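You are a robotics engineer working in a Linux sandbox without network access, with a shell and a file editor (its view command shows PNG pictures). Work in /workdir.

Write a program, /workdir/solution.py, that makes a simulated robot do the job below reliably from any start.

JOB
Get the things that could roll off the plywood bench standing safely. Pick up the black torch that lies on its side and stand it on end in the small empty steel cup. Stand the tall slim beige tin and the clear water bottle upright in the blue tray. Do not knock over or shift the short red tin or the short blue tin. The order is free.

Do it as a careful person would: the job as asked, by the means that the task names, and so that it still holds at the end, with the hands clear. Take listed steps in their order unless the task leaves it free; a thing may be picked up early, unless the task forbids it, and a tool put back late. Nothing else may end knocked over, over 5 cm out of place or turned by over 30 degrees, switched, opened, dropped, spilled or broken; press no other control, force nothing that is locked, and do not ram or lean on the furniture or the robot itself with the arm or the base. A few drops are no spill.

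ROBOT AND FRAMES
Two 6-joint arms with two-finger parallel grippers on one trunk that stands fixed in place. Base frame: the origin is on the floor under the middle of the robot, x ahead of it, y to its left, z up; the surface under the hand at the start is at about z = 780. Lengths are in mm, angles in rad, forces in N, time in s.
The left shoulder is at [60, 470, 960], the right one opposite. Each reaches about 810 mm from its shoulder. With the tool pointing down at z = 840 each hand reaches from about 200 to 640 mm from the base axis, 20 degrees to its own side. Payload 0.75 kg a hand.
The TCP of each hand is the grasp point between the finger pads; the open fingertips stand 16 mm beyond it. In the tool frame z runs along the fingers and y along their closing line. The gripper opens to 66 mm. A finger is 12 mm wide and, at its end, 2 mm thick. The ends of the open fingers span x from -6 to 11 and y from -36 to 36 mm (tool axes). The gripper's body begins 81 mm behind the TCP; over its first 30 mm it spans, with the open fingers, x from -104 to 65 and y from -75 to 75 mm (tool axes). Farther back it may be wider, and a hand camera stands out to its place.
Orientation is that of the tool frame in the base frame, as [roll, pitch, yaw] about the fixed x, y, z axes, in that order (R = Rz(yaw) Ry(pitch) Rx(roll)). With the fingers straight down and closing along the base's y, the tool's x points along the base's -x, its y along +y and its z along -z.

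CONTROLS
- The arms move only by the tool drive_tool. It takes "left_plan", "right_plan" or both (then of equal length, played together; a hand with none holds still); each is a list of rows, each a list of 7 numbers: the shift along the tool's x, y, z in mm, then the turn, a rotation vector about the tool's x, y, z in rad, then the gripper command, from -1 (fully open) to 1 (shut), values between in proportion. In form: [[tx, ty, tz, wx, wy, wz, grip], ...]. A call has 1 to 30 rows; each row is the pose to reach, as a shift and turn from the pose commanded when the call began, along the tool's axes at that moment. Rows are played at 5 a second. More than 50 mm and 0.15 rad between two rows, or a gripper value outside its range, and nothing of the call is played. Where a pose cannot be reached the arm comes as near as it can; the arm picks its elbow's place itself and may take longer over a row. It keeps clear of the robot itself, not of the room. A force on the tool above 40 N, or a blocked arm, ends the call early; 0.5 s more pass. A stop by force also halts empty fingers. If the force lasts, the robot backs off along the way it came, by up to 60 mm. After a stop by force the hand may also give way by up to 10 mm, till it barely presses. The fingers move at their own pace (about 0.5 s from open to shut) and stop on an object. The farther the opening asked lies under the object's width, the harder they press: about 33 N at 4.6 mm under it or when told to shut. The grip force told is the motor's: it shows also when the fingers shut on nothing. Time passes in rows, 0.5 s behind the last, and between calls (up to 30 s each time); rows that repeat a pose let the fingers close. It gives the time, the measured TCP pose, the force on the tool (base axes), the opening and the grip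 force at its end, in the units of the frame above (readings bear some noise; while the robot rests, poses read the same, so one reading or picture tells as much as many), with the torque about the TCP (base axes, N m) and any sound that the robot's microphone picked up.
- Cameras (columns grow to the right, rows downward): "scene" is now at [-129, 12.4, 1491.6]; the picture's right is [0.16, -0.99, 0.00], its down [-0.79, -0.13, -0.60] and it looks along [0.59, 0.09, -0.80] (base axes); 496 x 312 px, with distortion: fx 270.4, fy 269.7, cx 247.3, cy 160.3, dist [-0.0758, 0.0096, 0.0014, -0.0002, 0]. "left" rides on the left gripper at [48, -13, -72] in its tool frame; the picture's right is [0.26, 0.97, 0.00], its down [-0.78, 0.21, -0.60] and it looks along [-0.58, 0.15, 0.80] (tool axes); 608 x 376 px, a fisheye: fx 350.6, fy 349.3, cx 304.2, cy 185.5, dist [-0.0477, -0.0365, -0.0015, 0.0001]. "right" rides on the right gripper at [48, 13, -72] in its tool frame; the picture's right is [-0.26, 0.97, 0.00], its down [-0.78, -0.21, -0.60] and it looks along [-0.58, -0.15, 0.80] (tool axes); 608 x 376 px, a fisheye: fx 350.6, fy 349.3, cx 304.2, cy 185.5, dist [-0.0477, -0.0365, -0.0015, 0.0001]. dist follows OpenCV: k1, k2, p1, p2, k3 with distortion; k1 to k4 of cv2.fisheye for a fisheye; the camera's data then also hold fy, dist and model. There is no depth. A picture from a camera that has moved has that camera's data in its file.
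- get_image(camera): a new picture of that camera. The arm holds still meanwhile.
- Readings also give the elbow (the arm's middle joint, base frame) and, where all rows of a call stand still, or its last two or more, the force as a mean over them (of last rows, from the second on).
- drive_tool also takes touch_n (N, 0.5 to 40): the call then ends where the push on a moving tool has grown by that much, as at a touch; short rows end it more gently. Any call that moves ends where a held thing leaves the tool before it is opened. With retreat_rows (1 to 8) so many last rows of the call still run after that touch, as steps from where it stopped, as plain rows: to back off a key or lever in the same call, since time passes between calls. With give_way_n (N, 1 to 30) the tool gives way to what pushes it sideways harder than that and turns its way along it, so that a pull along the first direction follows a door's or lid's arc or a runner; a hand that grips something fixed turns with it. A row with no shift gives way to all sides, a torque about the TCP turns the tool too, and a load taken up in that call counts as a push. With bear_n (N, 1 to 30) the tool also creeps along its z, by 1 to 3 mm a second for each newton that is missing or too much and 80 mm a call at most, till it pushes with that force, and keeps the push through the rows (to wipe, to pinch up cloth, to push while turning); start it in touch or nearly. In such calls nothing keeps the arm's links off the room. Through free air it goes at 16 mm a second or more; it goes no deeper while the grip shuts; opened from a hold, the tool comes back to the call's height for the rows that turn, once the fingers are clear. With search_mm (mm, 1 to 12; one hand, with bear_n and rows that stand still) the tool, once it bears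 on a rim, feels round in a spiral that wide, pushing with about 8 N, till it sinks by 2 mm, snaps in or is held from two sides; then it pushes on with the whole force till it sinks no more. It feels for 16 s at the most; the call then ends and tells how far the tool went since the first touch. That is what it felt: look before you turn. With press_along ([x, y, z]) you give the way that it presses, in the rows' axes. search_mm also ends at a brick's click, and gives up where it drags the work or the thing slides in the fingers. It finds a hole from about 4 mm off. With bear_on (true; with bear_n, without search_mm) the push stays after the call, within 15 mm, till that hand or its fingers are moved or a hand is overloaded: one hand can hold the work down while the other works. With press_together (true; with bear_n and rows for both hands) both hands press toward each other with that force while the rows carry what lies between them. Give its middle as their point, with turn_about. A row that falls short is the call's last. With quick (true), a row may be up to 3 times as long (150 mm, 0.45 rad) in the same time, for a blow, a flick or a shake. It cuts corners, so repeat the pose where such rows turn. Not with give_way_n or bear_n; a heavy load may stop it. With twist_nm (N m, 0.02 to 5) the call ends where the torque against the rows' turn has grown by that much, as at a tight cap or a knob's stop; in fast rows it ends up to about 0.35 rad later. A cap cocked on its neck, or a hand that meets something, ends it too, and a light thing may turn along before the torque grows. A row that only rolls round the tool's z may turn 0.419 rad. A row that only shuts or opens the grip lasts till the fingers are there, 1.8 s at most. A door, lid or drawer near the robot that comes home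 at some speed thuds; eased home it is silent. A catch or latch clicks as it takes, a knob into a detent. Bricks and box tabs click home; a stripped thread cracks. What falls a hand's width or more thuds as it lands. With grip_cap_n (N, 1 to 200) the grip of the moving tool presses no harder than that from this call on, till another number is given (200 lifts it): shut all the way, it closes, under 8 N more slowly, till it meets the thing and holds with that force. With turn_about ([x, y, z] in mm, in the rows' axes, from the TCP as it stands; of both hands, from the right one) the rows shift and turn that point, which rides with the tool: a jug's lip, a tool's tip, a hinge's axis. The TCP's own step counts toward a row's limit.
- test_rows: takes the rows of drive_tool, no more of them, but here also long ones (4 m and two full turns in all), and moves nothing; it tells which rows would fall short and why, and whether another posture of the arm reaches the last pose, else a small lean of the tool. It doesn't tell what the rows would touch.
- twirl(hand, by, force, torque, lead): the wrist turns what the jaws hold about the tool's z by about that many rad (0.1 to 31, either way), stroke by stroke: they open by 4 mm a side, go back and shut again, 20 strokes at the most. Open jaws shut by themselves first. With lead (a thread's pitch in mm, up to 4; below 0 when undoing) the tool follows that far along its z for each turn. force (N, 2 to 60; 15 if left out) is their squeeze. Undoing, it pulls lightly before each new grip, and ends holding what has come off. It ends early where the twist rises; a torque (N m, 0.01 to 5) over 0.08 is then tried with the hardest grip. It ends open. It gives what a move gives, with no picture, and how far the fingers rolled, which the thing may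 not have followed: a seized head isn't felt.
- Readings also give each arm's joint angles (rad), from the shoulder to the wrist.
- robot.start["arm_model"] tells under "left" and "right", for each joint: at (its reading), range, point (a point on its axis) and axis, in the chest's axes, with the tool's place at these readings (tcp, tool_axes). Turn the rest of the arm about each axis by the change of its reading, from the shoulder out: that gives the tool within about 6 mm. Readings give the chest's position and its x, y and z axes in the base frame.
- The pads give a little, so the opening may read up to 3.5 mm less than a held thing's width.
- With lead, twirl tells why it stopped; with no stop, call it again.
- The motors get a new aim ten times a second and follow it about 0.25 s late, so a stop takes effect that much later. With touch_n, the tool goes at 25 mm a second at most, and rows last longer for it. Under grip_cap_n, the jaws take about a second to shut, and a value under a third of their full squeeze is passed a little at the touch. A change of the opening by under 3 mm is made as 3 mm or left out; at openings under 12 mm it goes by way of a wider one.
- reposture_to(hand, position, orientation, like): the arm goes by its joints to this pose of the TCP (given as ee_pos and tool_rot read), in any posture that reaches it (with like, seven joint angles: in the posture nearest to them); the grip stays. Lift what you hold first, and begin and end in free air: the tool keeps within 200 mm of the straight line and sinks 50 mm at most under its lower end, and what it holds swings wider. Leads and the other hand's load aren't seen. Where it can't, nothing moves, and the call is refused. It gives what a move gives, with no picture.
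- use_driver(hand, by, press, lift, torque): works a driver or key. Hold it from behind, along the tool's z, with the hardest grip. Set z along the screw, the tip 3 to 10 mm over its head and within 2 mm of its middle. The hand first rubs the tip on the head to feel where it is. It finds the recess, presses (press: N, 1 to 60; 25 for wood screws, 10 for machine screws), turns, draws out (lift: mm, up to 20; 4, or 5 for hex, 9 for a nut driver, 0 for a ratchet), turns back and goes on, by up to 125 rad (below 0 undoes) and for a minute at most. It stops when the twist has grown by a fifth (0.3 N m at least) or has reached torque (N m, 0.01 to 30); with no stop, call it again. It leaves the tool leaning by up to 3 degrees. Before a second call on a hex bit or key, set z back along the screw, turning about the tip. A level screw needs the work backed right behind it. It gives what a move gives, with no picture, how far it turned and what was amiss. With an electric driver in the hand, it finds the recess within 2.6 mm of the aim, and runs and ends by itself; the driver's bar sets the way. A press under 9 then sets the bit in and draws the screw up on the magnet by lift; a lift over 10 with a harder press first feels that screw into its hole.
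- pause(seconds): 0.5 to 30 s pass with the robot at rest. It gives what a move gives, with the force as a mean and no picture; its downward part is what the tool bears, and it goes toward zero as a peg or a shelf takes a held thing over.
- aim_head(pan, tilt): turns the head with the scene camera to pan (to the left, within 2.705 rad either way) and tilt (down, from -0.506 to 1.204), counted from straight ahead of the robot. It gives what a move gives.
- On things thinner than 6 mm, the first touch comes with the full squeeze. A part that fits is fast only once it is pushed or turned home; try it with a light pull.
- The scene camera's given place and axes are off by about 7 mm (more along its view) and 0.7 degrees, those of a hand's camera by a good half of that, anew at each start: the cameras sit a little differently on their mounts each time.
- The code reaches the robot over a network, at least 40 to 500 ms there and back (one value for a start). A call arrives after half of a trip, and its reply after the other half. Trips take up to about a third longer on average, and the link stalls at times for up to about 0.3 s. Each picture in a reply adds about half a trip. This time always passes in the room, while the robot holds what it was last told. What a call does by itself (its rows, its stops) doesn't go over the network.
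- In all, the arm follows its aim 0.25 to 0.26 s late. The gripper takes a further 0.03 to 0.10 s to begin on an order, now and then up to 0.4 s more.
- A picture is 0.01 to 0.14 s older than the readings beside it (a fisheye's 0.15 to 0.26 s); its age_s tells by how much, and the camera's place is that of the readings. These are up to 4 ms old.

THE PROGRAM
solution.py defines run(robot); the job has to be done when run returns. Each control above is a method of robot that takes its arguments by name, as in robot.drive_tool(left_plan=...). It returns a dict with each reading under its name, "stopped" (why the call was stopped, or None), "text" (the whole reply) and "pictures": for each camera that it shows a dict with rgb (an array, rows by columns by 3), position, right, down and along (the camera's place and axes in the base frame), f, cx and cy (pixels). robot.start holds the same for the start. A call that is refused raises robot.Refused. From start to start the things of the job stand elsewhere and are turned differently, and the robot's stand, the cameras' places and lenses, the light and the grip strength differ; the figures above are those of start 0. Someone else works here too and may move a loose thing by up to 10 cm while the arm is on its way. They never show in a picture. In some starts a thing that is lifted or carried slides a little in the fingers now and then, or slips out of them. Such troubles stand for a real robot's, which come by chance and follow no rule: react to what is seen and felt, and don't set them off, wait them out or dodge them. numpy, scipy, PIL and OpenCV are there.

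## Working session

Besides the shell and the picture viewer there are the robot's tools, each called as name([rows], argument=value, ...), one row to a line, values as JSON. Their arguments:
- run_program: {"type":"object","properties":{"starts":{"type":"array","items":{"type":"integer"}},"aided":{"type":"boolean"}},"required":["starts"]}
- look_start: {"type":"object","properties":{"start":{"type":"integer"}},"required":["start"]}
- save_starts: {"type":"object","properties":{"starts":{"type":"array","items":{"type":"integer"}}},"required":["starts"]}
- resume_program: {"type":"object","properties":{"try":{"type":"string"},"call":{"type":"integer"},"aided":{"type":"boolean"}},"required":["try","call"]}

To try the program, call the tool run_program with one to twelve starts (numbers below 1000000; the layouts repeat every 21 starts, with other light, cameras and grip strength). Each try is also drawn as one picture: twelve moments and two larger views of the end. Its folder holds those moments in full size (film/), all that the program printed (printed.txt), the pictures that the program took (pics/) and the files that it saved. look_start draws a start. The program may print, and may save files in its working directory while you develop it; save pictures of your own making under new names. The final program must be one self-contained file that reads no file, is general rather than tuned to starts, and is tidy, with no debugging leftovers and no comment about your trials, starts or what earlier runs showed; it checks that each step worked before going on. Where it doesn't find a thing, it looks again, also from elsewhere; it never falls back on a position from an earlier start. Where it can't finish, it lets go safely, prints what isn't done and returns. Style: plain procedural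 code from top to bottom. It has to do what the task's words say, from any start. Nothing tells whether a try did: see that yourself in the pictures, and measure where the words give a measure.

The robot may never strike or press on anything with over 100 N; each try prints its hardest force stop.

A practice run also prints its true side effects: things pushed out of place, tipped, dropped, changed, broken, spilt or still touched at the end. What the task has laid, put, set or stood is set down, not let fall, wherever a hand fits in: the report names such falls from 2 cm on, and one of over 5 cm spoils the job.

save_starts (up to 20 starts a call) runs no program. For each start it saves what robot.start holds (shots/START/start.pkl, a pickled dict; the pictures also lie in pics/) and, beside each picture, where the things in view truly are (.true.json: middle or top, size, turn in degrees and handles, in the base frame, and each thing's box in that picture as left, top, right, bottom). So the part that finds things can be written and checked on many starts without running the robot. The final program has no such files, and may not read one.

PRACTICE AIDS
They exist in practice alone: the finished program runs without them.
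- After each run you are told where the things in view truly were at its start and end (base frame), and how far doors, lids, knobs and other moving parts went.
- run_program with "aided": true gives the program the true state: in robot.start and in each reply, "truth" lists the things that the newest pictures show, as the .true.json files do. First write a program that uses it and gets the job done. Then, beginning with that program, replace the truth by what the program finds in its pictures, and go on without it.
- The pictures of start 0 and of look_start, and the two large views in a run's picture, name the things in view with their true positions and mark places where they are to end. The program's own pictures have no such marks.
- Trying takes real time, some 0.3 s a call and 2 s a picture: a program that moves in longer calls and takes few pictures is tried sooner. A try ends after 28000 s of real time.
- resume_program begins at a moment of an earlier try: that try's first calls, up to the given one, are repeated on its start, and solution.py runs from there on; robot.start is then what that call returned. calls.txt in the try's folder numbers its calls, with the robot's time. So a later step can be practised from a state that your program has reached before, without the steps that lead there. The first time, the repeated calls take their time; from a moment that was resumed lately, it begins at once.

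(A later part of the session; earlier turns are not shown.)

```bash
cd /workdir; cat src/4_find.py
```

```text
# ---------------------------------------------------------------- finding things

# A thing's frame has its origin in the middle of the end it stands on, and z along its axis.
# walls: (height, radius) at both ends of a stretch whose flanks show in a picture.
# rings: (height, radius, slopes in degrees of the normals of the faces that meet there).
# spots: (height, radius, slope of the normal, colour).
FOOT, BAND, LID, OPEN = (-90, 0), (0, 0), (0, 90), (-90, 90)
SHAPES = {
    "torch": dict(
        height=167, radius=22, walls=[(0, 21.7, 38, 21.7), (42, 21, 60, 14.5), (64, 14.2, 167, 14.2)],
        rings=[(0, 21.5, FOOT), (167, 14, LID)],
        spots=[(8, 21, 0, "dark"), (48, 18, 0, "dark"), (90, 14, 0, "dark"), (125, 14, 0, "dark"), (158, 14, 0, "dark")]),
    "tin": dict(
        height=170, radius=21, walls=[(0, 21, 170, 21)], rings=[(0, 21, FOOT), (170, 21, LID)],
        spots=[(170, 12, 90, "grey"), (0, 12, -90, "grey")]),
    "bottle": dict(
        height=206, radius=32, walls=[(103, 32, 134, 32), (136, 31.5, 156, 25.5), (194, 16, 206, 16)],
        rings=[(103, 32, BAND), (120, 32, BAND), (156, 25.5, OPEN), (206, 15.7, LID)],
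        spots=[(111, 32, 0, "blue"), (128, 32, 0, "white"), (146, 28, 15, "white"), (205, 8, 80, "white")]),
    "cup": dict(
        height=70, radius=50, walls=[(0, 47, 70, 49)], rings=[(0, 47, FOOT), (70, 48.5, OPEN)],
        spots=[(70, 30, 90, "grey"), (70, -30, 90, "grey")]),
    "blue tin": dict(
        height=50, radius=29, walls=[(0, 29, 50, 29)], rings=[(0, 29, FOOT), (50, 29, LID)],
        spots=[(50, 16, 90, "grey"), (50, -16, 90, "grey")]),
    "red tin": dict(
        height=70, radius=34, walls=[(0, 34, 70, 34)], rings=[(0, 34, FOOT), (70, 34, LID)],
        spots=[(70, 20, 90, "grey"), (70, -20, 90, "grey")]),
}
TRAY = np.array([120.0, 85.0, 35.0])
FLOOR = {"tray": 3.0, "cup": 4.0}
# Cylinders (radius, height) that enclose the solid things.
BULK = {"torch": [(22, 52), (15, 167)], "tin": [(21, 170)], "bottle": [(32, 150), (26, 172), (17, 206)],
        "blue tin": [(29, 50)], "red tin": [(34, 70)]}


def skin(name):
    """Points all over a thing, in its own frame."""
    around = np.linspace(0, 2 * np.pi, 10, False)
    return np.array([[r * np.cos(a), r * np.sin(a), h] for r, height in BULK[name]
                     for h in np.linspace(0, height, height // 25 + 1) for a in around])


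def outside_tray(pose, points):
    return (abs((points - pose[0]) @ pose[1])[..., :2] - TRAY[:2]).max(-1)


def distance_to(name, pose, points):
    local = (points - pose[0]) @ pose[1]
    radius = np.hypot(local[..., 0], local[..., 1])
    if name == "tray":
        parts = [(abs(outside_tray(pose, points) + 1.5) - 1.5, TRAY[2])]
    elif name == "cup":
        parts = [(abs(radius - 48) - 2, SHAPES[name]["height"])]
    else:
        parts = [(radius - r, height) for r, height in BULK[name]]
    gaps = []
    for side, height in parts:
        end = abs(local[..., 2] - height / 2) - height / 2
        gaps.append(np.where((side > 0) & (end > 0), np.hypot(side, end), np.maximum(side, end)))
    return np.min(gaps, 0)


def round_outline(shape, eye, spacing):
    """Edge points of a round thing, their directions and whether they show, for eyes in its frame."""
    eye = eye.astype(np.float32)
    away, above = np.hypot(eye[:, :1], eye[:, 1:2]) + 1e-3, eye[:, 2:]
    facing = np.arctan2(eye[:, 1:2], eye[:, :1])
    points, directions, shown = [], [], []
    for h0, r0, h1, r1 in shape["walls"]:
        count = max(1, round((h1 - h0) / spacing))
        h, r = (np.float32(a + (b - a) * (np.arange(count) + 0.5) / count) for a, b in ((h0, h1), (r0, r1)))
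        slope = (r1 - r0) / (h1 - h0)
        cosine = (r0 + slope * (above - h0)) / away
        for side in (1, -1):
            angle = facing + side * np.arccos(np.clip(cosine, -1, 1)) + 0 * h
            c, s = np.cos(angle), np.sin(angle)
            points.append(np.dstack([r * c, r * s, h + 0 * c]))
            directions.append(np.dstack([slope * c, slope * s, 1 + 0 * c]))
            shown.append(abs(cosine + 0 * h) < 0.9)
    for h, r, slopes in shape["rings"]:
        around = np.linspace(0, 2 * np.pi, max(8, round(2 * np.pi * r / spacing)), False, dtype=np.float32)
        c, s = np.cos(facing + around), np.sin(facing + around)
        points.append(np.dstack([r * c, r * s, h + 0 * c]))
        directions.append(np.dstack([-s, c, 0 * c]))
        shown.append(np.any([np.cos(a) * (away * np.cos(around) - r) + np.sin(a) * (above - h) > 0.05 * away
                             for a in np.radians(slopes)], 0))
    return np.hstack(points), np.hstack(directions), np.hstack(shown)


def outline(name, eye, spacing):
    if name != "tray":
        return round_outline(SHAPES[name], eye, spacing)
    corners = np.array([[1, 1, 1], [-1, 1, 1], [-1, -1, 1], [1, -1, 1]]) * (TRAY - [1, 1, 0])
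    sides, count = np.roll(corners, -1, 0) - corners, round(100 / spacing)
    points = (corners[:, None] + sides[:, None] * (np.arange(count)[:, None] + 0.5) / count).reshape(1, -1, 3)
    directions = np.repeat(unit(sides), count, 0)[None]
    foot, outward = points * [1, 1, 0], np.cross(directions, UP)
    shown = ((eye[:, None] - foot) * outward).sum(2) > 0
    points, directions = np.hstack([points, foot]), np.hstack([directions, directions])
    return np.repeat(points, len(eye), 0), np.repeat(directions, len(eye), 0), np.hstack([shown | True, shown])


def colour_spots(name, eye):
    """(points, whether they show, colour) for each patch of a thing that has a known colour."""
    if name == "tray":
        points = np.array(list(itertools.product((-105, -50, 10, 105), (-65, 65), [TRAY[2]])))
        return [(np.repeat(points[None], len(eye), 0), np.ones((len(eye), 1)), "blue")]
    angle = np.arctan2(eye[:, 1:2], eye[:, :1]) + np.array([-0.6, 0, 0.6])
    spots = []
    for h, r, slope, colour in SHAPES[name]["spots"]:
        points = np.dstack([r * np.cos(angle), r * np.sin(angle), h + 0 * angle])
        normal = np.dstack([np.cos(angle), np.sin(angle), 0 * angle]) * np.cos(np.radians(slope))
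        normal = normal + UP * np.sin(np.radians(slope))
        spots.append((points, (unit(eye[:, None] - points) * normal).sum(2) > 0.15, colour))
    return spots


def in_camera(view, positions, rotations):
    """For many poses of a thing: the camera's place in its frame, and a function for its pixels."""
    eye = np.einsum("ni,nij->nj", view.pose[0] - positions, rotations)
    into = np.swapaxes(view.pose[1].T @ rotations, 1, 2).astype(np.float32)
    return eye, lambda points: to_pixels(view, (points - eye[:, None]).astype(np.float32) @ into)


def edge_field(view, blur):
    """Strength and doubled direction of the picture's edges, spread over so many pixels."""
    blur = max(1, round(blur))
    if blur not in view.fields:
        xx, xy, yy = cv2.split(view.tensor)
        field = np.dstack([xx - yy, 2 * xy])
        size = np.linalg.norm(field, axis=2, keepdims=True) + 1e-9
        field = cv2.GaussianBlur(field / size * np.sqrt(size) / (np.sqrt(size) + 0.025), (0, 0), blur)
        view.fields[blur] = (field * (0.8 + 0.4 * blur)).astype(np.float32)
    return view.fields[blur]


def colour_match(name, views, positions, rotations):
    total, weight = 0.25, 0.5
    for view in views:
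        eye, pixels_of = in_camera(view, positions, rotations)
        for points, shown, colour in colour_spots(name, eye):
            pixels = pixels_of(points)
            seen = shown * sample(view.free, pixels, cv2.INTER_NEAREST)
            total = total + (seen * sample(view.colour[colour], pixels)).sum(1)
            weight = weight + seen.sum(1)
    return total / weight


def edge_match(name, views, positions, rotations, step):
    total, weight = 0.0, 8.0
    for view in views:
        eye, pixels_of = in_camera(view, positions, rotations)
        points, directions, shown = outline(name, eye, 14)
        pixels = pixels_of(points)
        dx, dy = np.moveaxis(unit(pixels_of(points + directions) - pixels), 2, 0)
        blur = 0.5 * step * view.focal[0] / np.median(np.linalg.norm(eye - UP * 80, axis=1))
        field = sample(edge_field(view, min(blur, 8)), pixels)
        seen = shown * sample(view.free, pixels, cv2.INTER_NEAREST)
        total = total + (seen * np.clip(field[..., 0] * (dy * dy - dx * dx) - field[..., 1] * 2 * dx * dy, -0.3, 1)).sum(1)
        weight = weight + seen.sum(1)
    return total / weight


def behind_others(name, view, points):
    """Which of a thing's points the other known things hide in a view."""
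    rays = points[:, None] + unit(view.pose[0] - points)[:, None] * np.arange(0, 240, 5.0)[:, None]
    hidden = np.zeros(len(points), bool)
    for other, pose in view.things.items():
        if other != name:
            hidden |= (distance_to(other, pose, rays) < 1).any(1)
    return hidden


def nearest_edges(name, view, pose, reach):
    """The outline points that show in a view, each with the nearest edge within reach mm across it."""
    eye, pixels_of = in_camera(view, pose[0][None], pose[1][None])
    spacing = 5 if view.fisheye else 7
    points, directions, shown = outline(name, eye, spacing)
    pixels = pixels_of(points)
    along = (pixels_of(points + directions) - pixels)[0]
    keep = (shown * sample(view.free, pixels, cv2.INTER_NEAREST))[0] > 0
    keep[keep] = ~behind_others(name, view, points[0, keep] @ pose[1].T + pose[0])
    if not keep.any():
        return None
    points, pixels, along = points[0, keep], pixels[0, keep], along[keep]
    normal, scale = unit(along)[:, ::-1] * [1, -1], view.focal[0] / np.linalg.norm(points - eye, axis=1)
    span = np.maximum(1.5, reach * scale)
    steps = np.linspace(-1.1, 1.1, 2 * round(min(3 * span.max(), 40)) + 5)
    probes = pixels[:, None] + (normal * span[:, None])[:, None] * steps[:, None]
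    xx, xy, yy = np.moveaxis(sample(view.tensor, probes, cv2.INTER_CUBIC), 2, 0)
    nx, ny = normal[:, :1], normal[:, 1:]
    across = np.maximum(xx * nx * nx + 2 * xy * nx * ny + yy * ny * ny, 1e-12)
    strength = np.sqrt(across)
    clear = strength / (strength + 0.015) * ramp(across / (abs(xx + yy) + 1e-12), 0.7, 0.92)
    clear[:, 1:-1] *= (strength[:, 1:-1] >= strength[:, :-2]) & (strength[:, 1:-1] >= strength[:, 2:])
    clear[:, [0, -1]] = 0
    clear *= sample(view.free, probes, cv2.INTER_NEAREST)
    best = (clear * np.exp(-0.7 * steps ** 2)).argmax(1)
    return SimpleNamespace(view=view, points=points, normal=normal, gap=steps[best] * span,
                           slack=np.maximum(1, 0.35 * reach * scale), clear=clear[np.arange(len(best)), best],
                           share=np.sqrt(np.linalg.norm(along, axis=1) * spacing / 3))


def edges_in(name, views, pose, reach=1.5):
    return list(filter(None, (nearest_edges(name, view, pose, reach) for view in views)))


def rate(name, views, pose):
    """How well edges and colours bear out a pose, from 0 to 1, and how much of its outline is in sight."""
    edges = edges_in(name, views, pose)
    in_sight = sum(e.share.sum() for e in edges)
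    matched = sum(e.share @ ramp(e.clear, 0.15, 0.55) for e in edges)
    return matched / (in_sight + 25) * (0.4 + 0.6 * colour_match(name, views, pose[0][None], pose[1][None])[0]), in_sight


def fit(name, views, pose, frame, spread, reach=6.0):
    """Refine a pose on the pictures' edges; returns it with its rating.

    The thing may turn about and shift along the axes of frame by about spread (rad, mm).
    """
    def posed(x):
        x = x * spread
        return compose(frame, compose((x[3:], turn(x[:3])), compose(inverse(frame), pose)))

    x = np.zeros(6)
    for span in (reach, reach, 0.6 * reach, 0.4 * reach, 2.0, 1.5):
        trials, rows = [posed(x + 0.05 * step) for step in np.eye(7, 6, -1)], []
        for e in edges_in(name, views, trials[0], span):
            pixels = np.array([project(e.view, e.points @ R.T + p) for p, R in trials])
            slopes = ((pixels[1:] - pixels[0]) * e.normal).sum(2) / 0.05
            rows.append(np.vstack([slopes / e.slack, e.gap / e.slack, e.share * e.clear ** 2]))
        if not rows:
            break
        *J, gap, trust = np.hstack(rows)
        J, step = np.array(J), np.zeros(6)
        for _ in range(4):
            weight = trust / (1 + (gap - step @ J) ** 2)
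            step = np.linalg.solve(J * weight @ J.T + np.eye(6), J @ (weight * gap) - x)
        x += step
    return posed(x), rate(name, views, posed(x))[0]


def middle(name, pose):
    return pose[0] + pose[1][:, 2] * (SHAPES[name]["height"] / 2 if name in SHAPES else 0)


def fit_resting(name, views, pose, reach=6.0):
    give = 0.005 if lean(pose) < 5 else 0.03
    return fit(name, views, pose, (middle(name, pose), np.eye(3)), [give, give, 0.2, 8, 8, 2.5], reach)


def likeliest(name, views, positions, rotations, step):
    """The few poses among many, step mm apart, that best match the pictures."""
    def in_batches(match, *more):
        return np.concatenate([match(name, views, positions[i:i + 4000], rotations[i:i + 4000], *more)
                               for i in range(0, len(positions), 4000)])

    colours = in_batches(colour_match)
    keep = np.argsort(-colours)[:40000 if name == "tin" else 8000]
    positions, rotations = positions[keep], rotations[keep]
    scores = in_batches(edge_match, step) * (0.4 + 0.6 * colours[keep])
    poses = []
    for _ in range(5):
        k = scores.argmax()
        poses.append((positions[k], rotations[k]))
        scores[np.linalg.norm(positions - positions[k], axis=1) < 2.5 * step] = -1
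    return poses


def find(name, views, area, tilts):
    """The best fitting pose, and its rating, of a thing that rests at one of these tilts in degrees.

    Its middle is within area: x from, x to, y from, y to.
    """
    step = 7 if any(tilts) or name == "tray" else 4
    x, y = np.meshgrid(np.arange(area[0], area[1], step), np.arange(area[2], area[3], step))
    middles, rests = np.c_[x.ravel(), y.ravel(), np.full(x.size, BENCH)], []
    for tilt in tilts:
        R = rot_y(np.radians(tilt))
        rest = -middle(name, (np.zeros(3), R)) * [1, 1, 0] - UP * ((skin(name) @ R[2]).min() if tilt else 0), R
        yaws = range(-90, 90, 5) if name == "tray" else range(0, 360, 8) if tilt else [0]
        rests += [compose((np.zeros(3), rot_z(np.radians(yaw))), rest) for yaw in yaws]
    positions = np.vstack([middles + p for p, _ in rests])
    rotations = np.repeat([R for _, R in rests], len(middles), 0)
    return max((fit_resting(name, views, pose, step) for pose in likeliest(name, views, positions, rotations, step)),
               key=lambda found: found[1])


def find_in_hand(name, views, tool, grasp):
    """The pose and rating of a held thing, which may have swung or slid between the fingers."""
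    def best_fit(poses):
        fits = [fit(name, views, pose, tool, [0.01, 0.08, 0.02, 4, 1, 4], 4) for pose in poses]
        return max(fits, key=lambda f: f[1] - 0.002 * np.linalg.norm(compose(inverse(f[0]), tool)[0] - grasp[0]))

    held = inverse(grasp)
    moves = itertools.product(np.arange(-1.2, 1.21, 0.06), range(-8, 9, 4), range(-16, 9, 4))
    poses = [compose(tool, compose((np.zeros(3), rot_y(swing)), shifted(held, held[1] @ [across, 0, along])))
             for swing, across, along in moves]
    pose = best_fit([compose(tool, held)] + likeliest(name, views, *map(np.array, zip(*poses)), 4))[0]
    return best_fit([shifted(pose, along * pose[1][:, 2]) for along in range(-24, 19, 6)])
```

```bash
cd /workdir; cat src/5_plan.py
```

```text
# ---------------------------------------------------------------- clearance

# Balls (x, y, z, radius in the tool frame) that cover a finger, counted from its pad, and the hand.
FINGER_BALLS = np.array([[1, 2, 14, 6], [0, 5, 2, 9], [-1, 7, -14, 13], [-11, 9, -32, 11],
                         [7, 9, -32, 11], [-19, 13, -55, 15], [13, 13, -55, 15], [-3, 14, -68, 20]], float)
HAND_BALLS = np.array([[x, y, -90, 18] for x in (-12, 12) for y in (-62, -31, 0, 31, 62)] + [
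    [50, 13, -85, 16], [50, -13, -85, 16], [28, 0, -100, 18], [-15, 0, -120, 32], [-55, 0, -125, 16],
    [-80, 0, -122, 26], [-104, 0, -116, 26], [0, 0, -160, 46], [0, 0, -200, 46]], float)
FINGERS = 2 * len(FINGER_BALLS)


def hand_balls(width):
    finger = FINGER_BALLS + [0, width / 2, 0, 0]
    return np.vstack([finger, finger * [1, -1, 1, 1], HAND_BALLS])


def arm_balls(arm, q, width):
    """Centres and radii of the balls that cover hand and arm."""
    (p, R), balls = tool_pose(arm.hand, q, arm.cal), hand_balls(width)
    elbow = shoulder(arm.hand) + rot_z(-SIDE[arm.hand] * q[0]) @ rot_y(q[1]) @ UPPER_ARM
    links = np.vstack([np.linspace(p - R[:, 2] * HAND, elbow, 7)[1:], np.linspace(elbow, shoulder(arm.hand), 7)[1:]])
    return np.vstack([p + balls[:, :3] @ R.T, links]), np.r_[balls[:, 3], [46] * len(links)]


def distance_to_gear(things, points):
    """Distance to the robot's deck and to the other gear at the back and the ends of the bench."""
    x, y, z = np.moveaxis(points - UP * BENCH, -1, 0)
    back = np.minimum(np.maximum(510 - x, z - 40), np.maximum(650 - x, z - 220))
    ends = np.max([250 - x, 580 - abs(y), z - 270], 0)
    if "tray" in things:
        back = np.maximum(back, 15 - outside_tray(things["tray"], points))
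    if "cup" in things:
        back = np.maximum(back, 65 - np.linalg.norm((points - things["cup"][0])[..., :2], axis=-1))
    return np.min([np.maximum(x - 190, z - 55), back, ends], 0)


def clearance(things, arm, path, width, name=None, grasp=None):
    """The least room that the arm has along a joint path with its fingers so wide apart.

    With name, the fingers may come near that thing. With grasp too, the hand carries it so.
    """
    balls = [arm_balls(arm, q, width) for q in path]
    centres, radii = np.array([c for c, _ in balls]), balls[0][1]
    if grasp is not None:
        points = (skin(name) - grasp[0]) @ grasp[1]
        load = [p + points @ R.T for p, R in (tool_pose(arm.hand, q, arm.cal) for q in path)]
        centres, radii = np.hstack([centres, load]), np.r_[radii, np.zeros(len(points))]
    solid = np.s_[:, FINGERS if name else 0:]
    gaps = [(np.minimum(centres[..., 2] - BENCH, distance_to_gear(things, centres)) - radii)[solid].min()]
    for other, pose in things.items():
        gap = distance_to(other, pose, centres) - radii
        if other != name:
            gaps.append(gap.min())
        elif grasp is None:
            gaps.append(2.5 * gap[solid].min())
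    return min(gaps)


# ---------------------------------------------------------------- planning

JOINT_RANGE = np.array([[-3.054, -1.815, 0.4, -3.054, -1.833, -3.054], [3.054, 1.222, 3.107, 3.054, 2.199, 3.054]])
HOME = {"tin": "tray", "bottle": "tray", "torch": "cup"}
# Where a thing is gripped: at which heights, how far beyond the TCP, its width there and the opening for it.
GRIPS = {"tin": SimpleNamespace(heights=(138, 116), beyond=0, width=42, opening=64),
         "bottle": SimpleNamespace(heights=(196,), beyond=0, width=30, opening=56),
         "torch": SimpleNamespace(heights=(100, 114), beyond=4, width=28, opening=48)}
PITCHES = (45, 55, 65, 78, 90, 100)
STANDOFF = 95.0
LIFTS = (65, 100, 130, 170, 235)
ROOMY = 30.0


def solve(arm, pose, bent):
    """Joint readings that truly give a pose with the wrist bent this way (1 or -1), or None."""
    branches = backward(arm.hand, compose(inverse(base_error(arm.hand, arm.cal)), pose))
    if not branches:
        return None
    q = branches[0 if bent > 0 else 1] - arm.cal[OFFSETS]
    within = (q > JOINT_RANGE[0] + 0.06).all() and (q < JOINT_RANGE[1] - 0.06).all()
    return q if within and q[4] * np.sign(bent) > 0.15 else None


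def spaced(hand, path, step):
    """A joint path resampled so that the tool moves by step mm or step / 200 rad at most."""
    poses = [forward(hand, q) for q in path]
    lengths = [max(np.linalg.norm(b[0] - a[0]), 200 * np.linalg.norm(rotvec_of(a[1].T @ b[1])), 1e-6)
               for a, b in zip(poses, poses[1:])]
    covered = np.r_[0, np.cumsum(lengths)]
    at = np.linspace(0, covered[-1], int(covered[-1] / step) + 2)
    return np.array([np.interp(at, covered, joint) for joint in np.transpose(path)]).T


def by_joints(arm, q, goal):
    return spaced(arm.hand, np.linspace(q, goal, 12), 15)


def straight(arm, q, pose, bow=0.0):
    """Joint path from q to a pose along a line, bowed sideways by bow; None if the arm cannot."""
    p, R = tool_pose(arm.hand, q, arm.cal)
    shift, rotvec = pose[0] - p, rotvec_of(pose[1] @ R.T)
    aside, path = bow * unit(np.cross(UP, shift)), [q]
    for t in np.linspace(0, 1, int(max(np.linalg.norm(shift), 200 * np.linalg.norm(rotvec)) / 15) + 2)[1:]:
        path.append(solve(arm, (p + t * shift + np.sin(np.pi * t) * aside, turn(t * rotvec) @ R), q[4]))
        if path[-1] is None or abs(path[-1] - path[-2]).max() > 0.4:
            return None


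def backed_off(pose, by):
    return shifted(pose, -by * pose[1][:, 2])


def spun(pose, angle):
    return pose[0], pose[1] @ rot_z(angle)


def grasp_of(name, height, pitch, camera_up):
    """The tool in a thing's frame, pitched so far from pointing along the thing to its foot."""
    R = rot_y(np.pi - pitch) @ rot_z(np.pi * camera_up)
    return UP * height - R[:, 2] * GRIPS[name].beyond, R


def crowding(room):
    return 40 * ((ROOMY + 5) / (np.clip(room, -4, ROOMY) + 5) - 1)


def stations(things, arm, name, grasp, rests):
    """The ways in which an arm can hold a thing at rest, with room to come, go and lift.

    rests are (pose, cost). The thing is round, so every turn about its own axis is tried.
    """
    found = []
    for pose, cost in rests:
        down = np.arctan2(-pose[1][2, 1], -pose[1][2, 0])
        for angle, bent in itertools.product(down + np.radians(np.arange(0, 360, 12)), (1, -1)):
            rest = spun(pose, angle)
            tool = compose(rest, grasp)
            slant = abs(tool[1][2, 1])
            if tool[1][2, 2] > 0.2 or slant > 0.22:
                continue
            q = solve(arm, tool, bent)
            if q is None:
                continue
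            path = [solve(arm, p, bent) for p in (backed_off(tool, STANDOFF / 2), backed_off(tool, STANDOFF),
                                                  shifted(tool, UP * LIFTS[1]))] + [q]
            if any(other is None or abs(other - q).max() > 1.2 for other in path):
                continue
            room = clearance({**things, name: rest}, arm, path, GRIPS[name].opening, name)
            strain = max(0, 0.4 - abs(np.array(path)[:, 4]).min()) + max(0, 0.3 - (JOINT_RANGE[1] - np.abs(path)).min())
            strain += max(0, 0.9 - q[2]) / 2 + slant
            if room > -3:
                found.append(SimpleNamespace(rest=rest, tool=tool, q=q, cost=cost + crowding(room) + 200 * strain))
    return sorted(found, key=lambda s: s.cost)


def places(things, name, home):
    """(pose, cost) of the spots where a thing could be stood: in the cup, in the tray or on the bench."""
    if home == "cup":
        return [((things[home][0] + UP * FLOOR[home], np.eye(3)), 0)]
    if home == "tray":
        x, y = TRAY[:2] - BULK[name][0][0] - 17
        spots = [things[home][0] + things[home][1] @ [along, across, FLOOR[home]]
                 for along in np.linspace(-x, x, 7) for across in (-y, y)]
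    else:
        spots = [np.array([x, y, BENCH]) for x in (320, 400) for y in range(-300, 301, 60)]
    rests = []
    for spot in spots:
        room = min((distance_to(other, pose, spot + skin(name)).min() for other, pose in things.items()
                    if other not in (name, home)), default=99)
        if room > 12:
            rests.append(((spot, np.eye(3)), crowding(room / 1.5)))
    return sorted(rests, key=lambda rest: rest[1])[:8]


def carry_route(things, arm, name, grasp, q, goal):
    """The cost and the legs (up, across) of the best way to carry a thing from q to above the tool pose goal."""
    start, best = tool_pose(arm.hand, q, arm.cal), (np.inf, None)
    foot, axes = compose(start, inverse(grasp))
    height = (foot[2] + skin(name) @ axes[2]).min() - BENCH
    options = [(0.4 * (lift + drop) + extra, lift, drop, bow) for lift in LIFTS for drop in LIFTS
               for bow, extra in ((0, 0), (70, 10), (-70, 10), (None, 30))]
    for cost, lift, drop, bow in sorted(options, key=lambda option: option[0]):
        if cost >= best[0]:
            break
        up, above = straight(arm, q, shifted(start, UP * max(0, lift - height))), shifted(goal, UP * drop)
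        end = solve(arm, above, q[4])
        if up is None or end is None:
            continue
        across = by_joints(arm, up[-1], end) if bow is None else straight(arm, up[-1], above, bow)
        down = straight(arm, end, goal)
        if across is None or down is None:
            continue
        room = clearance(things, arm, across, GRIPS[name].width, name, grasp)
        if room > 3 and cost + crowding(room + 5) < best[0]:
            upper_ends = np.vstack([up[len(up) // 2:], down[:len(down) // 2]])
            if clearance(things, arm, upper_ends, GRIPS[name].width, name, grasp) > 0:
                best = cost + crowding(room + 5), (up, across)
    return best


def cheapest(things, plans):
    """The best of the first few plans once their routes are counted in, or None."""
    plans = sorted(plans, key=lambda plan: plan.cost)[:12]
    for plan in plans:
        cost, plan.legs = carry_route(things, plan.arm, plan.name, plan.grasp, plan.q, plan.put.tool)
        plan.cost += cost
    return min((plan for plan in plans if plan.legs), key=lambda plan: plan.cost, default=None)


def plan_transfer(things, arms, name, home):
    """The best arm, grasp and stations for taking a thing and standing it in home, or None."""
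    plans, rests = [], places(things, name, home)
    heights = GRIPS[name].heights if lean(things[name]) > 20 else [max(GRIPS[name].heights)]
    for arm, height, pitch, camera_up in itertools.product(arms.values(), heights, PITCHES, (True, False)):
        grasp = grasp_of(name, height, np.radians(pitch), camera_up)
        manner = abs(pitch - 58) + 40 * (not camera_up) + 1.5 * (height - min(heights))
        picks = stations(things, arm, name, grasp, [(things[name], manner)])
        puts = stations(things, arm, name, grasp, rests) if picks else []
        pairs = [SimpleNamespace(name=name, home=home, arm=arm, grasp=grasp, pick=pick, q=pick.q, put=put,
                                 cost=pick.cost + put.cost + 6 * abs(pick.q - put.q).sum())
                 for pick in picks for put in puts if pick.q[4] * put.q[4] > 0]
        plans += sorted(pairs, key=lambda plan: plan.cost)[:4]
    return cheapest(things, plans)


def plan_put(things, arm, name, home, grasp, q):
    """The best station in home for a thing that is already held, or None."""
    return cheapest(things, [
        SimpleNamespace(name=name, arm=arm, grasp=grasp, q=q, put=put, cost=put.cost + 6 * abs(q - put.q).sum())
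        for put in stations(things, arm, name, grasp, places(things, name, home)) if put.q[4] * q[4] > 0])
```

```bash
cd /workdir; cat src/6_motion.py src/7_job.py; cat build.py
```

```text
# ---------------------------------------------------------------- moving

# A joint comes to rest short of its command by this much, and sags under the arm's weight.
FRICTION = np.radians([0.2, 1.0, 0.56, 0.25, 0.28, 0.25])


class Trouble(Exception):
    """A step did not work as it should."""


def sag(q):
    forearm = np.sin(q[1] + q[2])
    return np.radians([0, 1.19 * np.sin(q[1] + 0.2) + 0.78 * forearm, 0.33 * forearm, 0, 0, 0])


def joints(cell, arm):
    return joints_of(cell.reading, arm.hand)


def where(cell, arm):
    return tool_pose(arm.hand, joints(cell, arm), arm.cal)


def width_of(cell, arm):
    return cell.reading[arm.hand + "_gripper_width"]


def swing(cell, arm, goal):
    """Go to a set of joint readings by the joints, through free air."""
    command = goal - sag(goal) + FRICTION * np.sign(goal - joints(cell, arm))
    p, R = forward(arm.hand, command)
    cell.reading = cell.robot.reposture_to(hand=arm.hand, position=p.tolist(), like=np.insert(command, 2, 0).tolist(),
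                                           orientation=Rotation.from_matrix(R).as_euler("xyz").tolist())
    q = joints(cell, arm)
    arm.way = np.clip((command - q + sag(q)) / FRICTION, -1, 1)
    if cell.reading["stopped"] or abs(q - goal).max() > 0.15:
        raise Trouble(f"the {arm.hand} arm did not arrive: {cell.reading['stopped']}")


def follow(cell, arm, path, step):
    """Drive along a joint path by step mm a row, leading each joint by its friction."""
    turning_point = path[0]
    commands = [path[0] - sag(path[0]) + FRICTION * arm.way]
    way = np.where(arm.way < 0, -1.0, 1.0)
    for before, q in zip(path, path[1:]):
        back = (turning_point - q) * way > 0.15 * FRICTION
        way = np.where(back, -way, way)
        turning_point = np.where(back | ((q - turning_point) * way > 0), q, turning_point)
        commands += [at - sag(at) + FRICTION * way for at in (before, q)]
    arm.way = way
    poses = [forward(arm.hand, q) for q in spaced(arm.hand, commands, step)]
    for first in range(0, len(poses) - 1, 30):
        moves = [compose(inverse(poses[first]), pose) for pose in poses[first + 1:first + 31]]
        rows = [[*p.tolist(), *rotvec_of(R).tolist(), 1 - 2 * arm.opening / OPENING] for p, R in moves]
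        cell.reading = cell.robot.drive_tool(**{arm.hand + "_plan": rows})
        if cell.reading["stopped"]:
            raise Trouble(f"the {arm.hand} arm was stopped: {cell.reading['stopped']}")


def reach(cell, arm, pose, step=12, within=2.0):
    """Go straight to a tool pose, and correct what the soft joints leave over."""
    for _ in range(3):
        q = joints(cell, arm)
        path = straight(arm, q, pose)
        if path is None:
            raise Trouble(f"the {arm.hand} arm cannot reach where it should")
        follow(cell, arm, path, step)
        if np.linalg.norm(where(cell, arm)[0] - pose[0]) < within:
            return


def set_jaws(cell, arm, opening):
    arm.opening = opening
    cell.reading = cell.robot.drive_tool(**{arm.hand + "_plan": [[0] * 6 + [1 - 2 * opening / OPENING]] * 2})


def travel(cell, arm, goal):
    """Take the empty hand to a set of joint readings, over the top of what is in the way."""
    q, best = joints(cell, arm), (-np.inf, None)
    for height in BENCH + np.array([0, 200, 260, 320, 380]):
        stops = [q]
        for end in (q, goal):
            pose = tool_pose(arm.hand, end, arm.cal)
            if pose[0][2] < height - 20:
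                stops.append(solve(arm, shifted(pose, UP * (height - pose[0][2])), end[4]))
        stops = [stop for stop in stops if stop is not None] + [goal]
        path = np.vstack([by_joints(arm, a, b) for a, b in zip(stops, stops[1:])])
        room = clearance(cell.things, arm, path[2:-2] if len(path) > 4 else path, arm.opening)
        if room > best[0] + 3:
            best = room, stops
        if room > 1.5 * ROOMY:
            break
    if best[0] < min(0, clearance(cell.things, arm, [q], arm.opening)):
        raise Trouble(f"there is no clear way for the {arm.hand} arm")
    for stop in best[1][1:]:
        swing(cell, arm, stop)


def withdraw(cell, arm):
    """Draw the open fingers away from what may be between them, by the clearest way."""
    q, pose = joints(cell, arm), where(cell, arm)
    paths = [straight(arm, q, shifted(pose, STANDOFF * unit(UP * up - pose[1][:, 2] * back)))
             for back, up in ((1, 0), (1, 1), (0, 1))]
    paths = [path for path in paths if path is not None]
    if paths:
        follow(cell, arm, max(paths, key=lambda path: min(5, clearance(cell.things, arm, path[2:], arm.opening))), 12)


def posture(arm, x, y, z, pitch, heading, roll):
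    """Joints for a tool at (x, y toward the arm's own side, z), headed off the plane of the arm."""
    s = SIDE[arm.hand]
    p = np.array([x, s * y, z], float)
    line = p - shoulder(arm.hand)
    R = rot_z(np.arctan2(line[1], line[0]) + s * heading) @ rot_y(np.pi - pitch) @ rot_z(s * roll)
    return min(backward(arm.hand, (p, R)), key=lambda q: abs(q[3]))

# ---------------------------------------------------------------- looking

PARKED = (320, 360, 1130, 0.25, -0.7, 0)
LOOKOUTS = np.array([(400, 250, 1130, 0.8, 0.35, np.pi), (420, 100, 1090, 0.9, 0.45, np.pi),
                     (560, 80, 1090, 0.9, 0.4, np.pi), (400, 120, 1100, 0.9, -0.5, np.pi),
                     (340, 150, 1080, 0.3, 0, -1.5), (340, 120, 1070, 0.15, 0, 0), (340, 150, 1080, 0.3, 0, 1.5)])
WHOLE_BENCH = np.array([215, 790, -520, 520])
NAMES = ["tray", "cup", "blue tin", "red tin", "bottle", "tin", "torch"]
LYING = {"torch": 93.3, "tin": 90, "bottle": 90}
PROPPED = [35, 55, 75, 105, 125, 145]
SEEN, SURE = 0.36, 0.48


def picture_of(cell, camera):
    return cell.robot.get_image(camera=camera)["pictures"][camera]


def hide_arms(cell, view, but=None):
    for arm in cell.arms.values():
        if arm.hand != but:
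            hide_balls(view, *arm_balls(arm, joints(cell, arm), width_of(cell, arm)))


def look(cell, cameras=("scene", "left", "right")):
    """New views with their true poses and the robot masked out."""
    cell.reading = cell.robot.pause(seconds=0.5)
    views = []
    for camera in cameras:
        arm = cell.arms.get(camera)
        view = make_view(picture_of(cell, camera), compose(where(cell, arm), arm.mount) if arm else cell.scene)
        view.things = cell.things
        hide_arms(cell, view, camera)
        if arm:
            hide_fingers(view, arm.mount, width_of(cell, arm))
        views.append(view)
    return views


def calibrate(cell):
    """Photograph the bench from many postures and solve for the errors of arms and cameras."""
    cell.reading = cell.robot.aim_head(pan=0.0, tilt=0.92)
    for arm in cell.arms.values():
        swing(cell, arm, posture(arm, *PARKED))
    picture = picture_of(cell, "scene")
    scene, shots = make_view(picture, given_pose(picture)), []
    hide_arms(cell, scene)
    for outward in (0, 90):
        for arm in cell.arms.values():
            for lookout in [*(LOOKOUTS + [0, outward, 0, 0, 0, 0]), PARKED]:
                swing(cell, arm, posture(arm, *lookout))
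                cell.reading = cell.robot.pause(seconds=0.5)
                shots.append((arm.hand, joints(cell, arm), make_view(picture_of(cell, arm.hand), None)))
        cell.scene, cals, agreeing = solve_calibration(scene, shots, {h: arm.mount for h, arm in cell.arms.items()})
        if min(agreeing.values()) >= 4:
            break
    if min(agreeing.values()) < 2:
        raise Trouble("the cameras could not be matched to each other")
    for hand, arm in cell.arms.items():
        arm.cal, arm.mount = cals[hand], camera_mount(arm.mount, cals[hand])


def search(cell, name, views, everywhere):
    """The best pose and rating for a thing, looking first where and as it was last seen."""
    attitudes = [[0], [LYING[name]]] if name in LYING else [[0]]
    searches, best = [(WHOLE_BENCH, tilts) for tilts in attitudes if everywhere], (None, 0.0)
    if name in cell.things:
        last = cell.things[name]
        near = np.repeat(middle(name, last)[:2], 2) + [-130, 130, -130, 130]
        searches[:0] = [(near, tilts) for tilts in (attitudes if lean(last) < 45 else attitudes[::-1])]
        searches += [(near, PROPPED)] * (everywhere and name in LYING)
        pose, rating = fit_resting(name, views, last)
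        best = pose, rating + 0.05
    for count, (area, tilts) in enumerate(searches):
        if count and best[1] >= SURE:
            break
        pose, rating = find(name, views, area, tilts)
        best = max(best, (pose, rating - 0.06 * (tilts is PROPPED)), key=lambda found: found[1])
    return best


def locate(cell, name, views, everywhere=True):
    """Bring a thing's pose up to date; tells whether it was seen."""
    pose, rating = search(cell, name, views, everywhere)
    if rating >= SEEN:
        cell.things[name] = pose
    return rating >= SEEN


def watch(cell, views, but):
    """Follow those other things that are plainly no longer where they were."""
    for name in [name for name in cell.things if name != but]:
        pose, before = fit_resting(name, views, cell.things[name])
        if before < SURE and rate(name, views, pose)[1] > 50:
            pose, rating = search(cell, name, views, False)
            if rating > max(before + 0.15, SEEN + 0.05):
                cell.things[name] = pose


def survey(cell):
    """Find all things with the hands parked, and from other places those that do not show."""
    views = look(cell)
    unseen = [name for name in NAMES if not locate(cell, name, views)]
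    for lookouts in (LOOKOUTS[[1, 5]], LOOKOUTS[[2, 3]]):
        if not unseen:
            return
        for arm in cell.arms.values():
            for lookout in lookouts:
                travel(cell, arm, posture(arm, *lookout))
                views += look(cell, [arm.hand])
            travel(cell, arm, posture(arm, *PARKED))
        unseen = [name for name in unseen if not locate(cell, name, views)]
    for name in unseen:
        print(f"The {name} cannot be found.")
        cell.things.pop(name, None)


def stands_in(things, name, home):
    if name not in things or lean(things[name]) > 10:
        return False
    foot = things[name][0]
    if home == "bench":
        return True
    if home == "cup":
        return home in things and np.linalg.norm((foot - things[home][0])[:2]) < 35
    return home in things and outside_tray(things[home], foot) < -15


# ---------------------------------------------------------------- handling

def aligned(pose, like):
    """The pose of a round thing, turned about its axis to match another."""
    M = pose[1].T @ like[1]
    return spun(pose, np.arctan2(M[1, 0] - M[0, 1], M[0, 0] + M[1, 1]))


def holds(cell, arm, name):
    return arm.opening == 0 and abs(width_of(cell, arm) - GRIPS[name].width) < 9


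def pick_up(cell, plan):
    """Close in on a thing in steps, with a look before each, and grip it."""
    arm, name, rest = plan.arm, plan.name, plan.pick.rest
    travel(cell, arm, solve(arm, backed_off(plan.pick.tool, STANDOFF), plan.q[4]))
    for back in (45, 0, 0):
        views = look(cell)
        watch(cell, views, name)
        if not locate(cell, name, views, everywhere=False):
            raise Trouble(f"the {name} is out of sight")
        seen = aligned(cell.things[name], rest)
        if np.linalg.norm(seen[0] - rest[0]) > 15 or np.linalg.norm(seen[1] - rest[1]) > 0.2:
            raise Trouble(f"the {name} is no longer where it was")
        rest, goal = seen, backed_off(compose(seen, plan.grasp), back)
        path = straight(arm, joints(cell, arm), goal)
        if path is None or clearance(cell.things, arm, path, GRIPS[name].opening, name) < -6:
            raise Trouble(f"the way to the {name} is blocked")
        if np.linalg.norm(goal[0] - where(cell, arm)[0]) > 3:
            arm.opening = GRIPS[name].opening
            reach(cell, arm, goal, within=1.5 + back / 10)
    set_jaws(cell, arm, 0)
    if not holds(cell, arm, name):
        raise Trouble(f"the fingers missed the {name}")
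    arm.grasp = compose(inverse(rest), where(cell, arm))


def check_load(cell, arm, name):
    """See that the thing is still held, how it now sits in the fingers, and where the others are."""
    views, tool = look(cell), where(cell, arm)
    if not holds(cell, arm, name):
        raise Trouble(f"the {name} has slipped out of the fingers")
    pose, rating = find_in_hand(name, views, tool, arm.grasp)
    if rating >= SEEN:
        arm.grasp = compose(inverse(pose), tool)
    cell.things[name] = compose(tool, inverse(arm.grasp))
    watch(cell, views, name)


def carry(cell, arm, name, home):
    """Lift the held thing clear and take it over a free spot in home; returns its pose on that spot."""
    for _ in range(7):
        plan = plan_put(cell.things, arm, name, home, arm.grasp, joints(cell, arm))
        if plan is None:
            break
        up, across = plan.legs
        top = tool_pose(arm.hand, up[-1], arm.cal)
        high_enough = top[0][2] - where(cell, arm)[0][2] < 10
        if high_enough:
            follow(cell, arm, np.vstack([up[0], across[1:]]), 20)
        else:
            reach(cell, arm, top, within=6)
        check_load(cell, arm, name)
        if high_enough:
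            return plan.put.rest
    raise Trouble(f"there is no clear way to the {home} with the {name}")


def lower(cell, arm, goal):
    """Go down in short steps to a tool pose and past it, till the load is felt to rest; tells whether it does."""
    for height in (8, -2, -10, -18, -26):
        path = straight(arm, joints(cell, arm), shifted(goal, UP * height))
        if path is None:
            return False
        follow(cell, arm, path, 4)
        if where(cell, arm)[0][2] > goal[0][2] + height + 5.5:
            return True
    return False


def set_down(cell, arm, name, home, rest):
    """Bring the held thing down to the rim of home and then to the pose rest; tells whether it stands there."""
    for height in (82 if home == "cup" else 48, 22):
        goal = compose(rest, arm.grasp)
        path = straight(arm, joints(cell, arm), goal)
        if path is None or not stands_in({**cell.things, name: rest}, name, home):
            return False
        if clearance(cell.things, arm, path, GRIPS[name].width, name, arm.grasp) < -3:
            return False
        reach(cell, arm, shifted(goal, UP * height), within=3)
        resting = height < 30 and lower(cell, arm, goal)
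        check_load(cell, arm, name)
    pose = cell.things[name]
    return resting and stands_in(cell.things, name, home) and lean(pose) < 6 and pose[0][2] < rest[0][2] + 25


def stand(cell, arm, name, home):
    for _ in range(3):
        if set_down(cell, arm, name, home, carry(cell, arm, name, home)):
            return
    raise Trouble(f"the {name} could not be stood in the {home}")


def put_aside(cell, arm, name):
    """Stand the held thing on the bench or, failing that, lower it till it rests on something."""
    try:
        stand(cell, arm, name, "bench")
    except Trouble:
        if holds(cell, arm, name):
            foot, axes = compose(where(cell, arm), inverse(arm.grasp))
            lower(cell, arm, shifted(where(cell, arm), UP * (BENCH - (foot[2] + skin(name) @ axes[2]).min())))


def transfer(cell, plan):
    arm, name = plan.arm, plan.name
    try:
        pick_up(cell, plan)
        stand(cell, arm, name, plan.home)
    except (Trouble, cell.robot.Refused) as trouble:
        print(f"Starting over: {trouble}.")
        if holds(cell, arm, name):
            put_aside(cell, arm, name)
    finally:
        set_jaws(cell, arm, GRIPS[name].opening)
    withdraw(cell, arm)
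    travel(cell, arm, posture(arm, *PARKED))
    set_jaws(cell, arm, OPENING)


def next_plan(cell, names):
    """The tall things go first, the easier one before the other, as they hem in the torch."""
    names = [name for name in names if name in cell.things and HOME[name] in cell.things]
    tall = [name for name in names if name != "torch"]
    for group, via_bench in ((tall, False), (set(names) - set(tall), False), (names, True)):
        plans = [plan_transfer(cell.things, cell.arms, name, "bench" if via_bench else HOME[name]) for name in group]
        if any(plans):
            return min(filter(None, plans), key=lambda plan: plan.cost)
    return None


def run(robot):
    cell = SimpleNamespace(robot=robot, reading=robot.start, scene=None, arms={}, things={})
    for hand in SIDE:
        tool = (np.array(robot.start[hand + "_ee_pos"]),
                Rotation.from_euler("xyz", robot.start[hand + "_tool_rot"]).as_matrix())
        cell.arms[hand] = SimpleNamespace(hand=hand, cal=np.zeros(18), way=np.zeros(6), opening=OPENING, grasp=None,
                                          mount=compose(inverse(tool), given_pose(robot.start["pictures"][hand])))
    undone = list(HOME)
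    try:
        calibrate(cell)
        for transfers_left in range(12, -1, -1):
            survey(cell)
            undone = [name for name in HOME if not stands_in(cell.things, name, HOME[name])]
            plan = next_plan(cell, undone) if transfers_left else None
            if plan is None:
                break
            transfer(cell, plan)
    except (Trouble, robot.Refused) as trouble:
        print(f"Giving up: {trouble}.")
    for name in undone:
        print(f"Not done: the {name} does not stand in the {HOME[name]}.")
    if not undone:
        print("Done: the torch stands in the cup, and the tin and the bottle stand in the tray.")
import glob,sys
t='\n'.join(open(f).read().rstrip('\n')+'\n' for f in sorted(glob.glob('/workdir/src/*.py')))
if 'final' not in sys.argv: t+=open('/workdir/devwrap.py').read()
open('/workdir/solution.py','w').write(t)
```

```bash
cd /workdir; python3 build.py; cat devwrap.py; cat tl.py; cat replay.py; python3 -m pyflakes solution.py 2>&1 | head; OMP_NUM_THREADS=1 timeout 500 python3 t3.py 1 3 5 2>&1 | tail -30
```

```text
# ================= DEV WRAPPER
import pickle as _pk, traceback as _tb
_LOG=[]; _EV=[]
class _Rec:
    def __init__(s,r): s.r=r; s.start=r.start; s.Refused=r.Refused; _LOG.append(('start',{},r.start))
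    def __getattr__(s,n):
        def f(**k):
            try: r=getattr(s.r,n)(**k)
            except s.r.Refused as e:
                _LOG.append((n,k,{'refused':str(e)})); raise
            _LOG.append((n,k,r)); return r
        return f
_run=run
def run(robot):
    try: _run(_Rec(robot))
    except Exception: _tb.print_exc()
    finally: _pk.dump(_LOG,open('log.pkl','wb'))
from dev import *
def timeline(d,lo=0,hi=999):
    log=pickle.load(open(d+'/log.pkl','rb')); T={}; hand='right'
    for i,(n,k,r) in enumerate(log):
        s=''
        for t in r.get('truth',[]) or []:
            if t['name'] in NAMES.values() and 'tilt' in t:
                c=np.array(t['centre'])
                if t['name'] in T and (np.linalg.norm(c-T[t['name']][0])>1.5 or abs(t['tilt']-T[t['name']][1])>=1): s+=' [%s %s y%d t%d]'%(t['name'],c.astype(int),t['yaw'],t['tilt'])
                T[t['name']]=(c,t['tilt'])
        if 'refused' in r: print(i,n,'REFUSED',r['refused']); continue
        if n=='drive_tool': hand='left' if 'left_plan' in k else 'right'
        if n=='reposture_to': hand=k['hand']
        if not lo<=i<=hi: continue
        if n=='get_image':
            if s: print(i,'  pic',k['camera'],s)
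        elif n in('drive_tool','reposture_to'):
            print(i,n[:3],hand[0],len(k.get(hand+'_plan',[])),np.round(r[hand+'_ee_pos']).astype(int),'w%.1f F%s'%(r[hand+'_gripper_width'],np.round(r[hand+'_force']).astype(int)),r['stopped'] or '',r.get('sound',''),s)
        elif s: print(i,n,s)
if __name__=='__main__': timeline(sys.argv[1],*map(int,sys.argv[2:]))
"""Replay a logged run with that run's own solution.py, recording views and fits."""
import sys,pickle,types,numpy as np,cv2,os
np.set_printoptions(suppress=True,linewidth=170,precision=2)
class End(BaseException): pass
class Fake:
    class Refused(Exception): pass
    def __init__(s,log): s.log=log; s.i=0; s.start=log[0][2]
    def __getattr__(s,n):
        def f(**k):
            s.i+=1
            if s.i>=len(s.log) or s.log[s.i][0]!=n: raise End('diverged at %d'%s.i)
            r=s.log[s.i][2]
            if 'refused' in r: raise s.Refused(r['refused'])
            return r
        return f
def replay(d,verbose=True):
    log=pickle.load(open(d+'/log.pkl','rb')); G={}
    exec(compile(open(d+'/solution.py').read().split('# ================= DEV')[0],'sol','exec'),G)
    rob=Fake(log); out=[]; mv=G['make_view']; lk=G['look']
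    def make_view(p,pose): v=mv(p,pose); v.rgb=p['rgb']; v.call=rob.i; return v
    def look(cell,*a,**k):
        V=lk(cell,*a,**k)
        out.append(dict(call=rob.i,views=V,before=dict(cell.things),cell=cell,tools={h:G['where'](cell,a) for h,a in cell.arms.items()},reading=cell.reading,fits=[]))
        return V
    ft=G['fit']
    def fit(name,views,*a,**k):
        r=ft(name,views,*a,**k)
        if out: out[-1]['fits'].append((name,sys._getframe(1).f_code.co_name,r))
        return r
    G.update(make_view=make_view,look=look,fit=fit)
    if not verbose: G['print']=lambda *a,**k:None
    try: G['run'](rob)
    except End as e: print(e)
    except Exception as e: print('exc',repr(e))
    return out,G,log
if __name__=='__main__':
    from dev import draw,tile,save
    out,G,log=replay(sys.argv[1]); ims=[]
    for o in out:
        best={}
        for n,f,r in o['fits']:
            if n not in best or r[1]>best[n][1]: best[n]=r
        print(o['call'],len(o['views']),{n:round(float(r[1]),2) for n,r in best.items()})
        for v in o['views']:
            if str(v.call) in sys.argv[2:]:
                im=v.rgb.copy(); im[v.free==0]=im[v.free==0]*0.7+np.array([0,0,50])
                for n,r in best.items(): draw(im,v,n,r[0])
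                cv2.putText(im,str(v.call),(5,20),0,.6,(255,255,0),2); ims.append(im)
    if ims: save('a',tile(ims,3))
python3.13: No module named pyflakes
1 tin r b55^ c59(3+0+52) up65 dn65 at[-82. -47.] | bottle l b78^ c95(20+7+62) up65 dn65 at[-47.  36.] | torch l b65^ c123(18+2+78) up65 dn130 at[0. 0.] 10s
3 tin r b55^ c58(3+0+52) up65 dn65 at[-55. -47.] | bottle r b55^ c96(3+13+62) up65 dn65 at[-71.  36.] | torch l b65^ c117(7+2+83) up65 dn130 at[0. 0.] 8s
5 tin r b55^ c60(3+0+52) up65 dn65 at[-87. -37.] | bottle r b55^ c108(3+17+63) up65 dn65 at[-66.  44.] | torch r b55^ c111(14+2+78) up65 dn130 at[0. 0.] 8s
```

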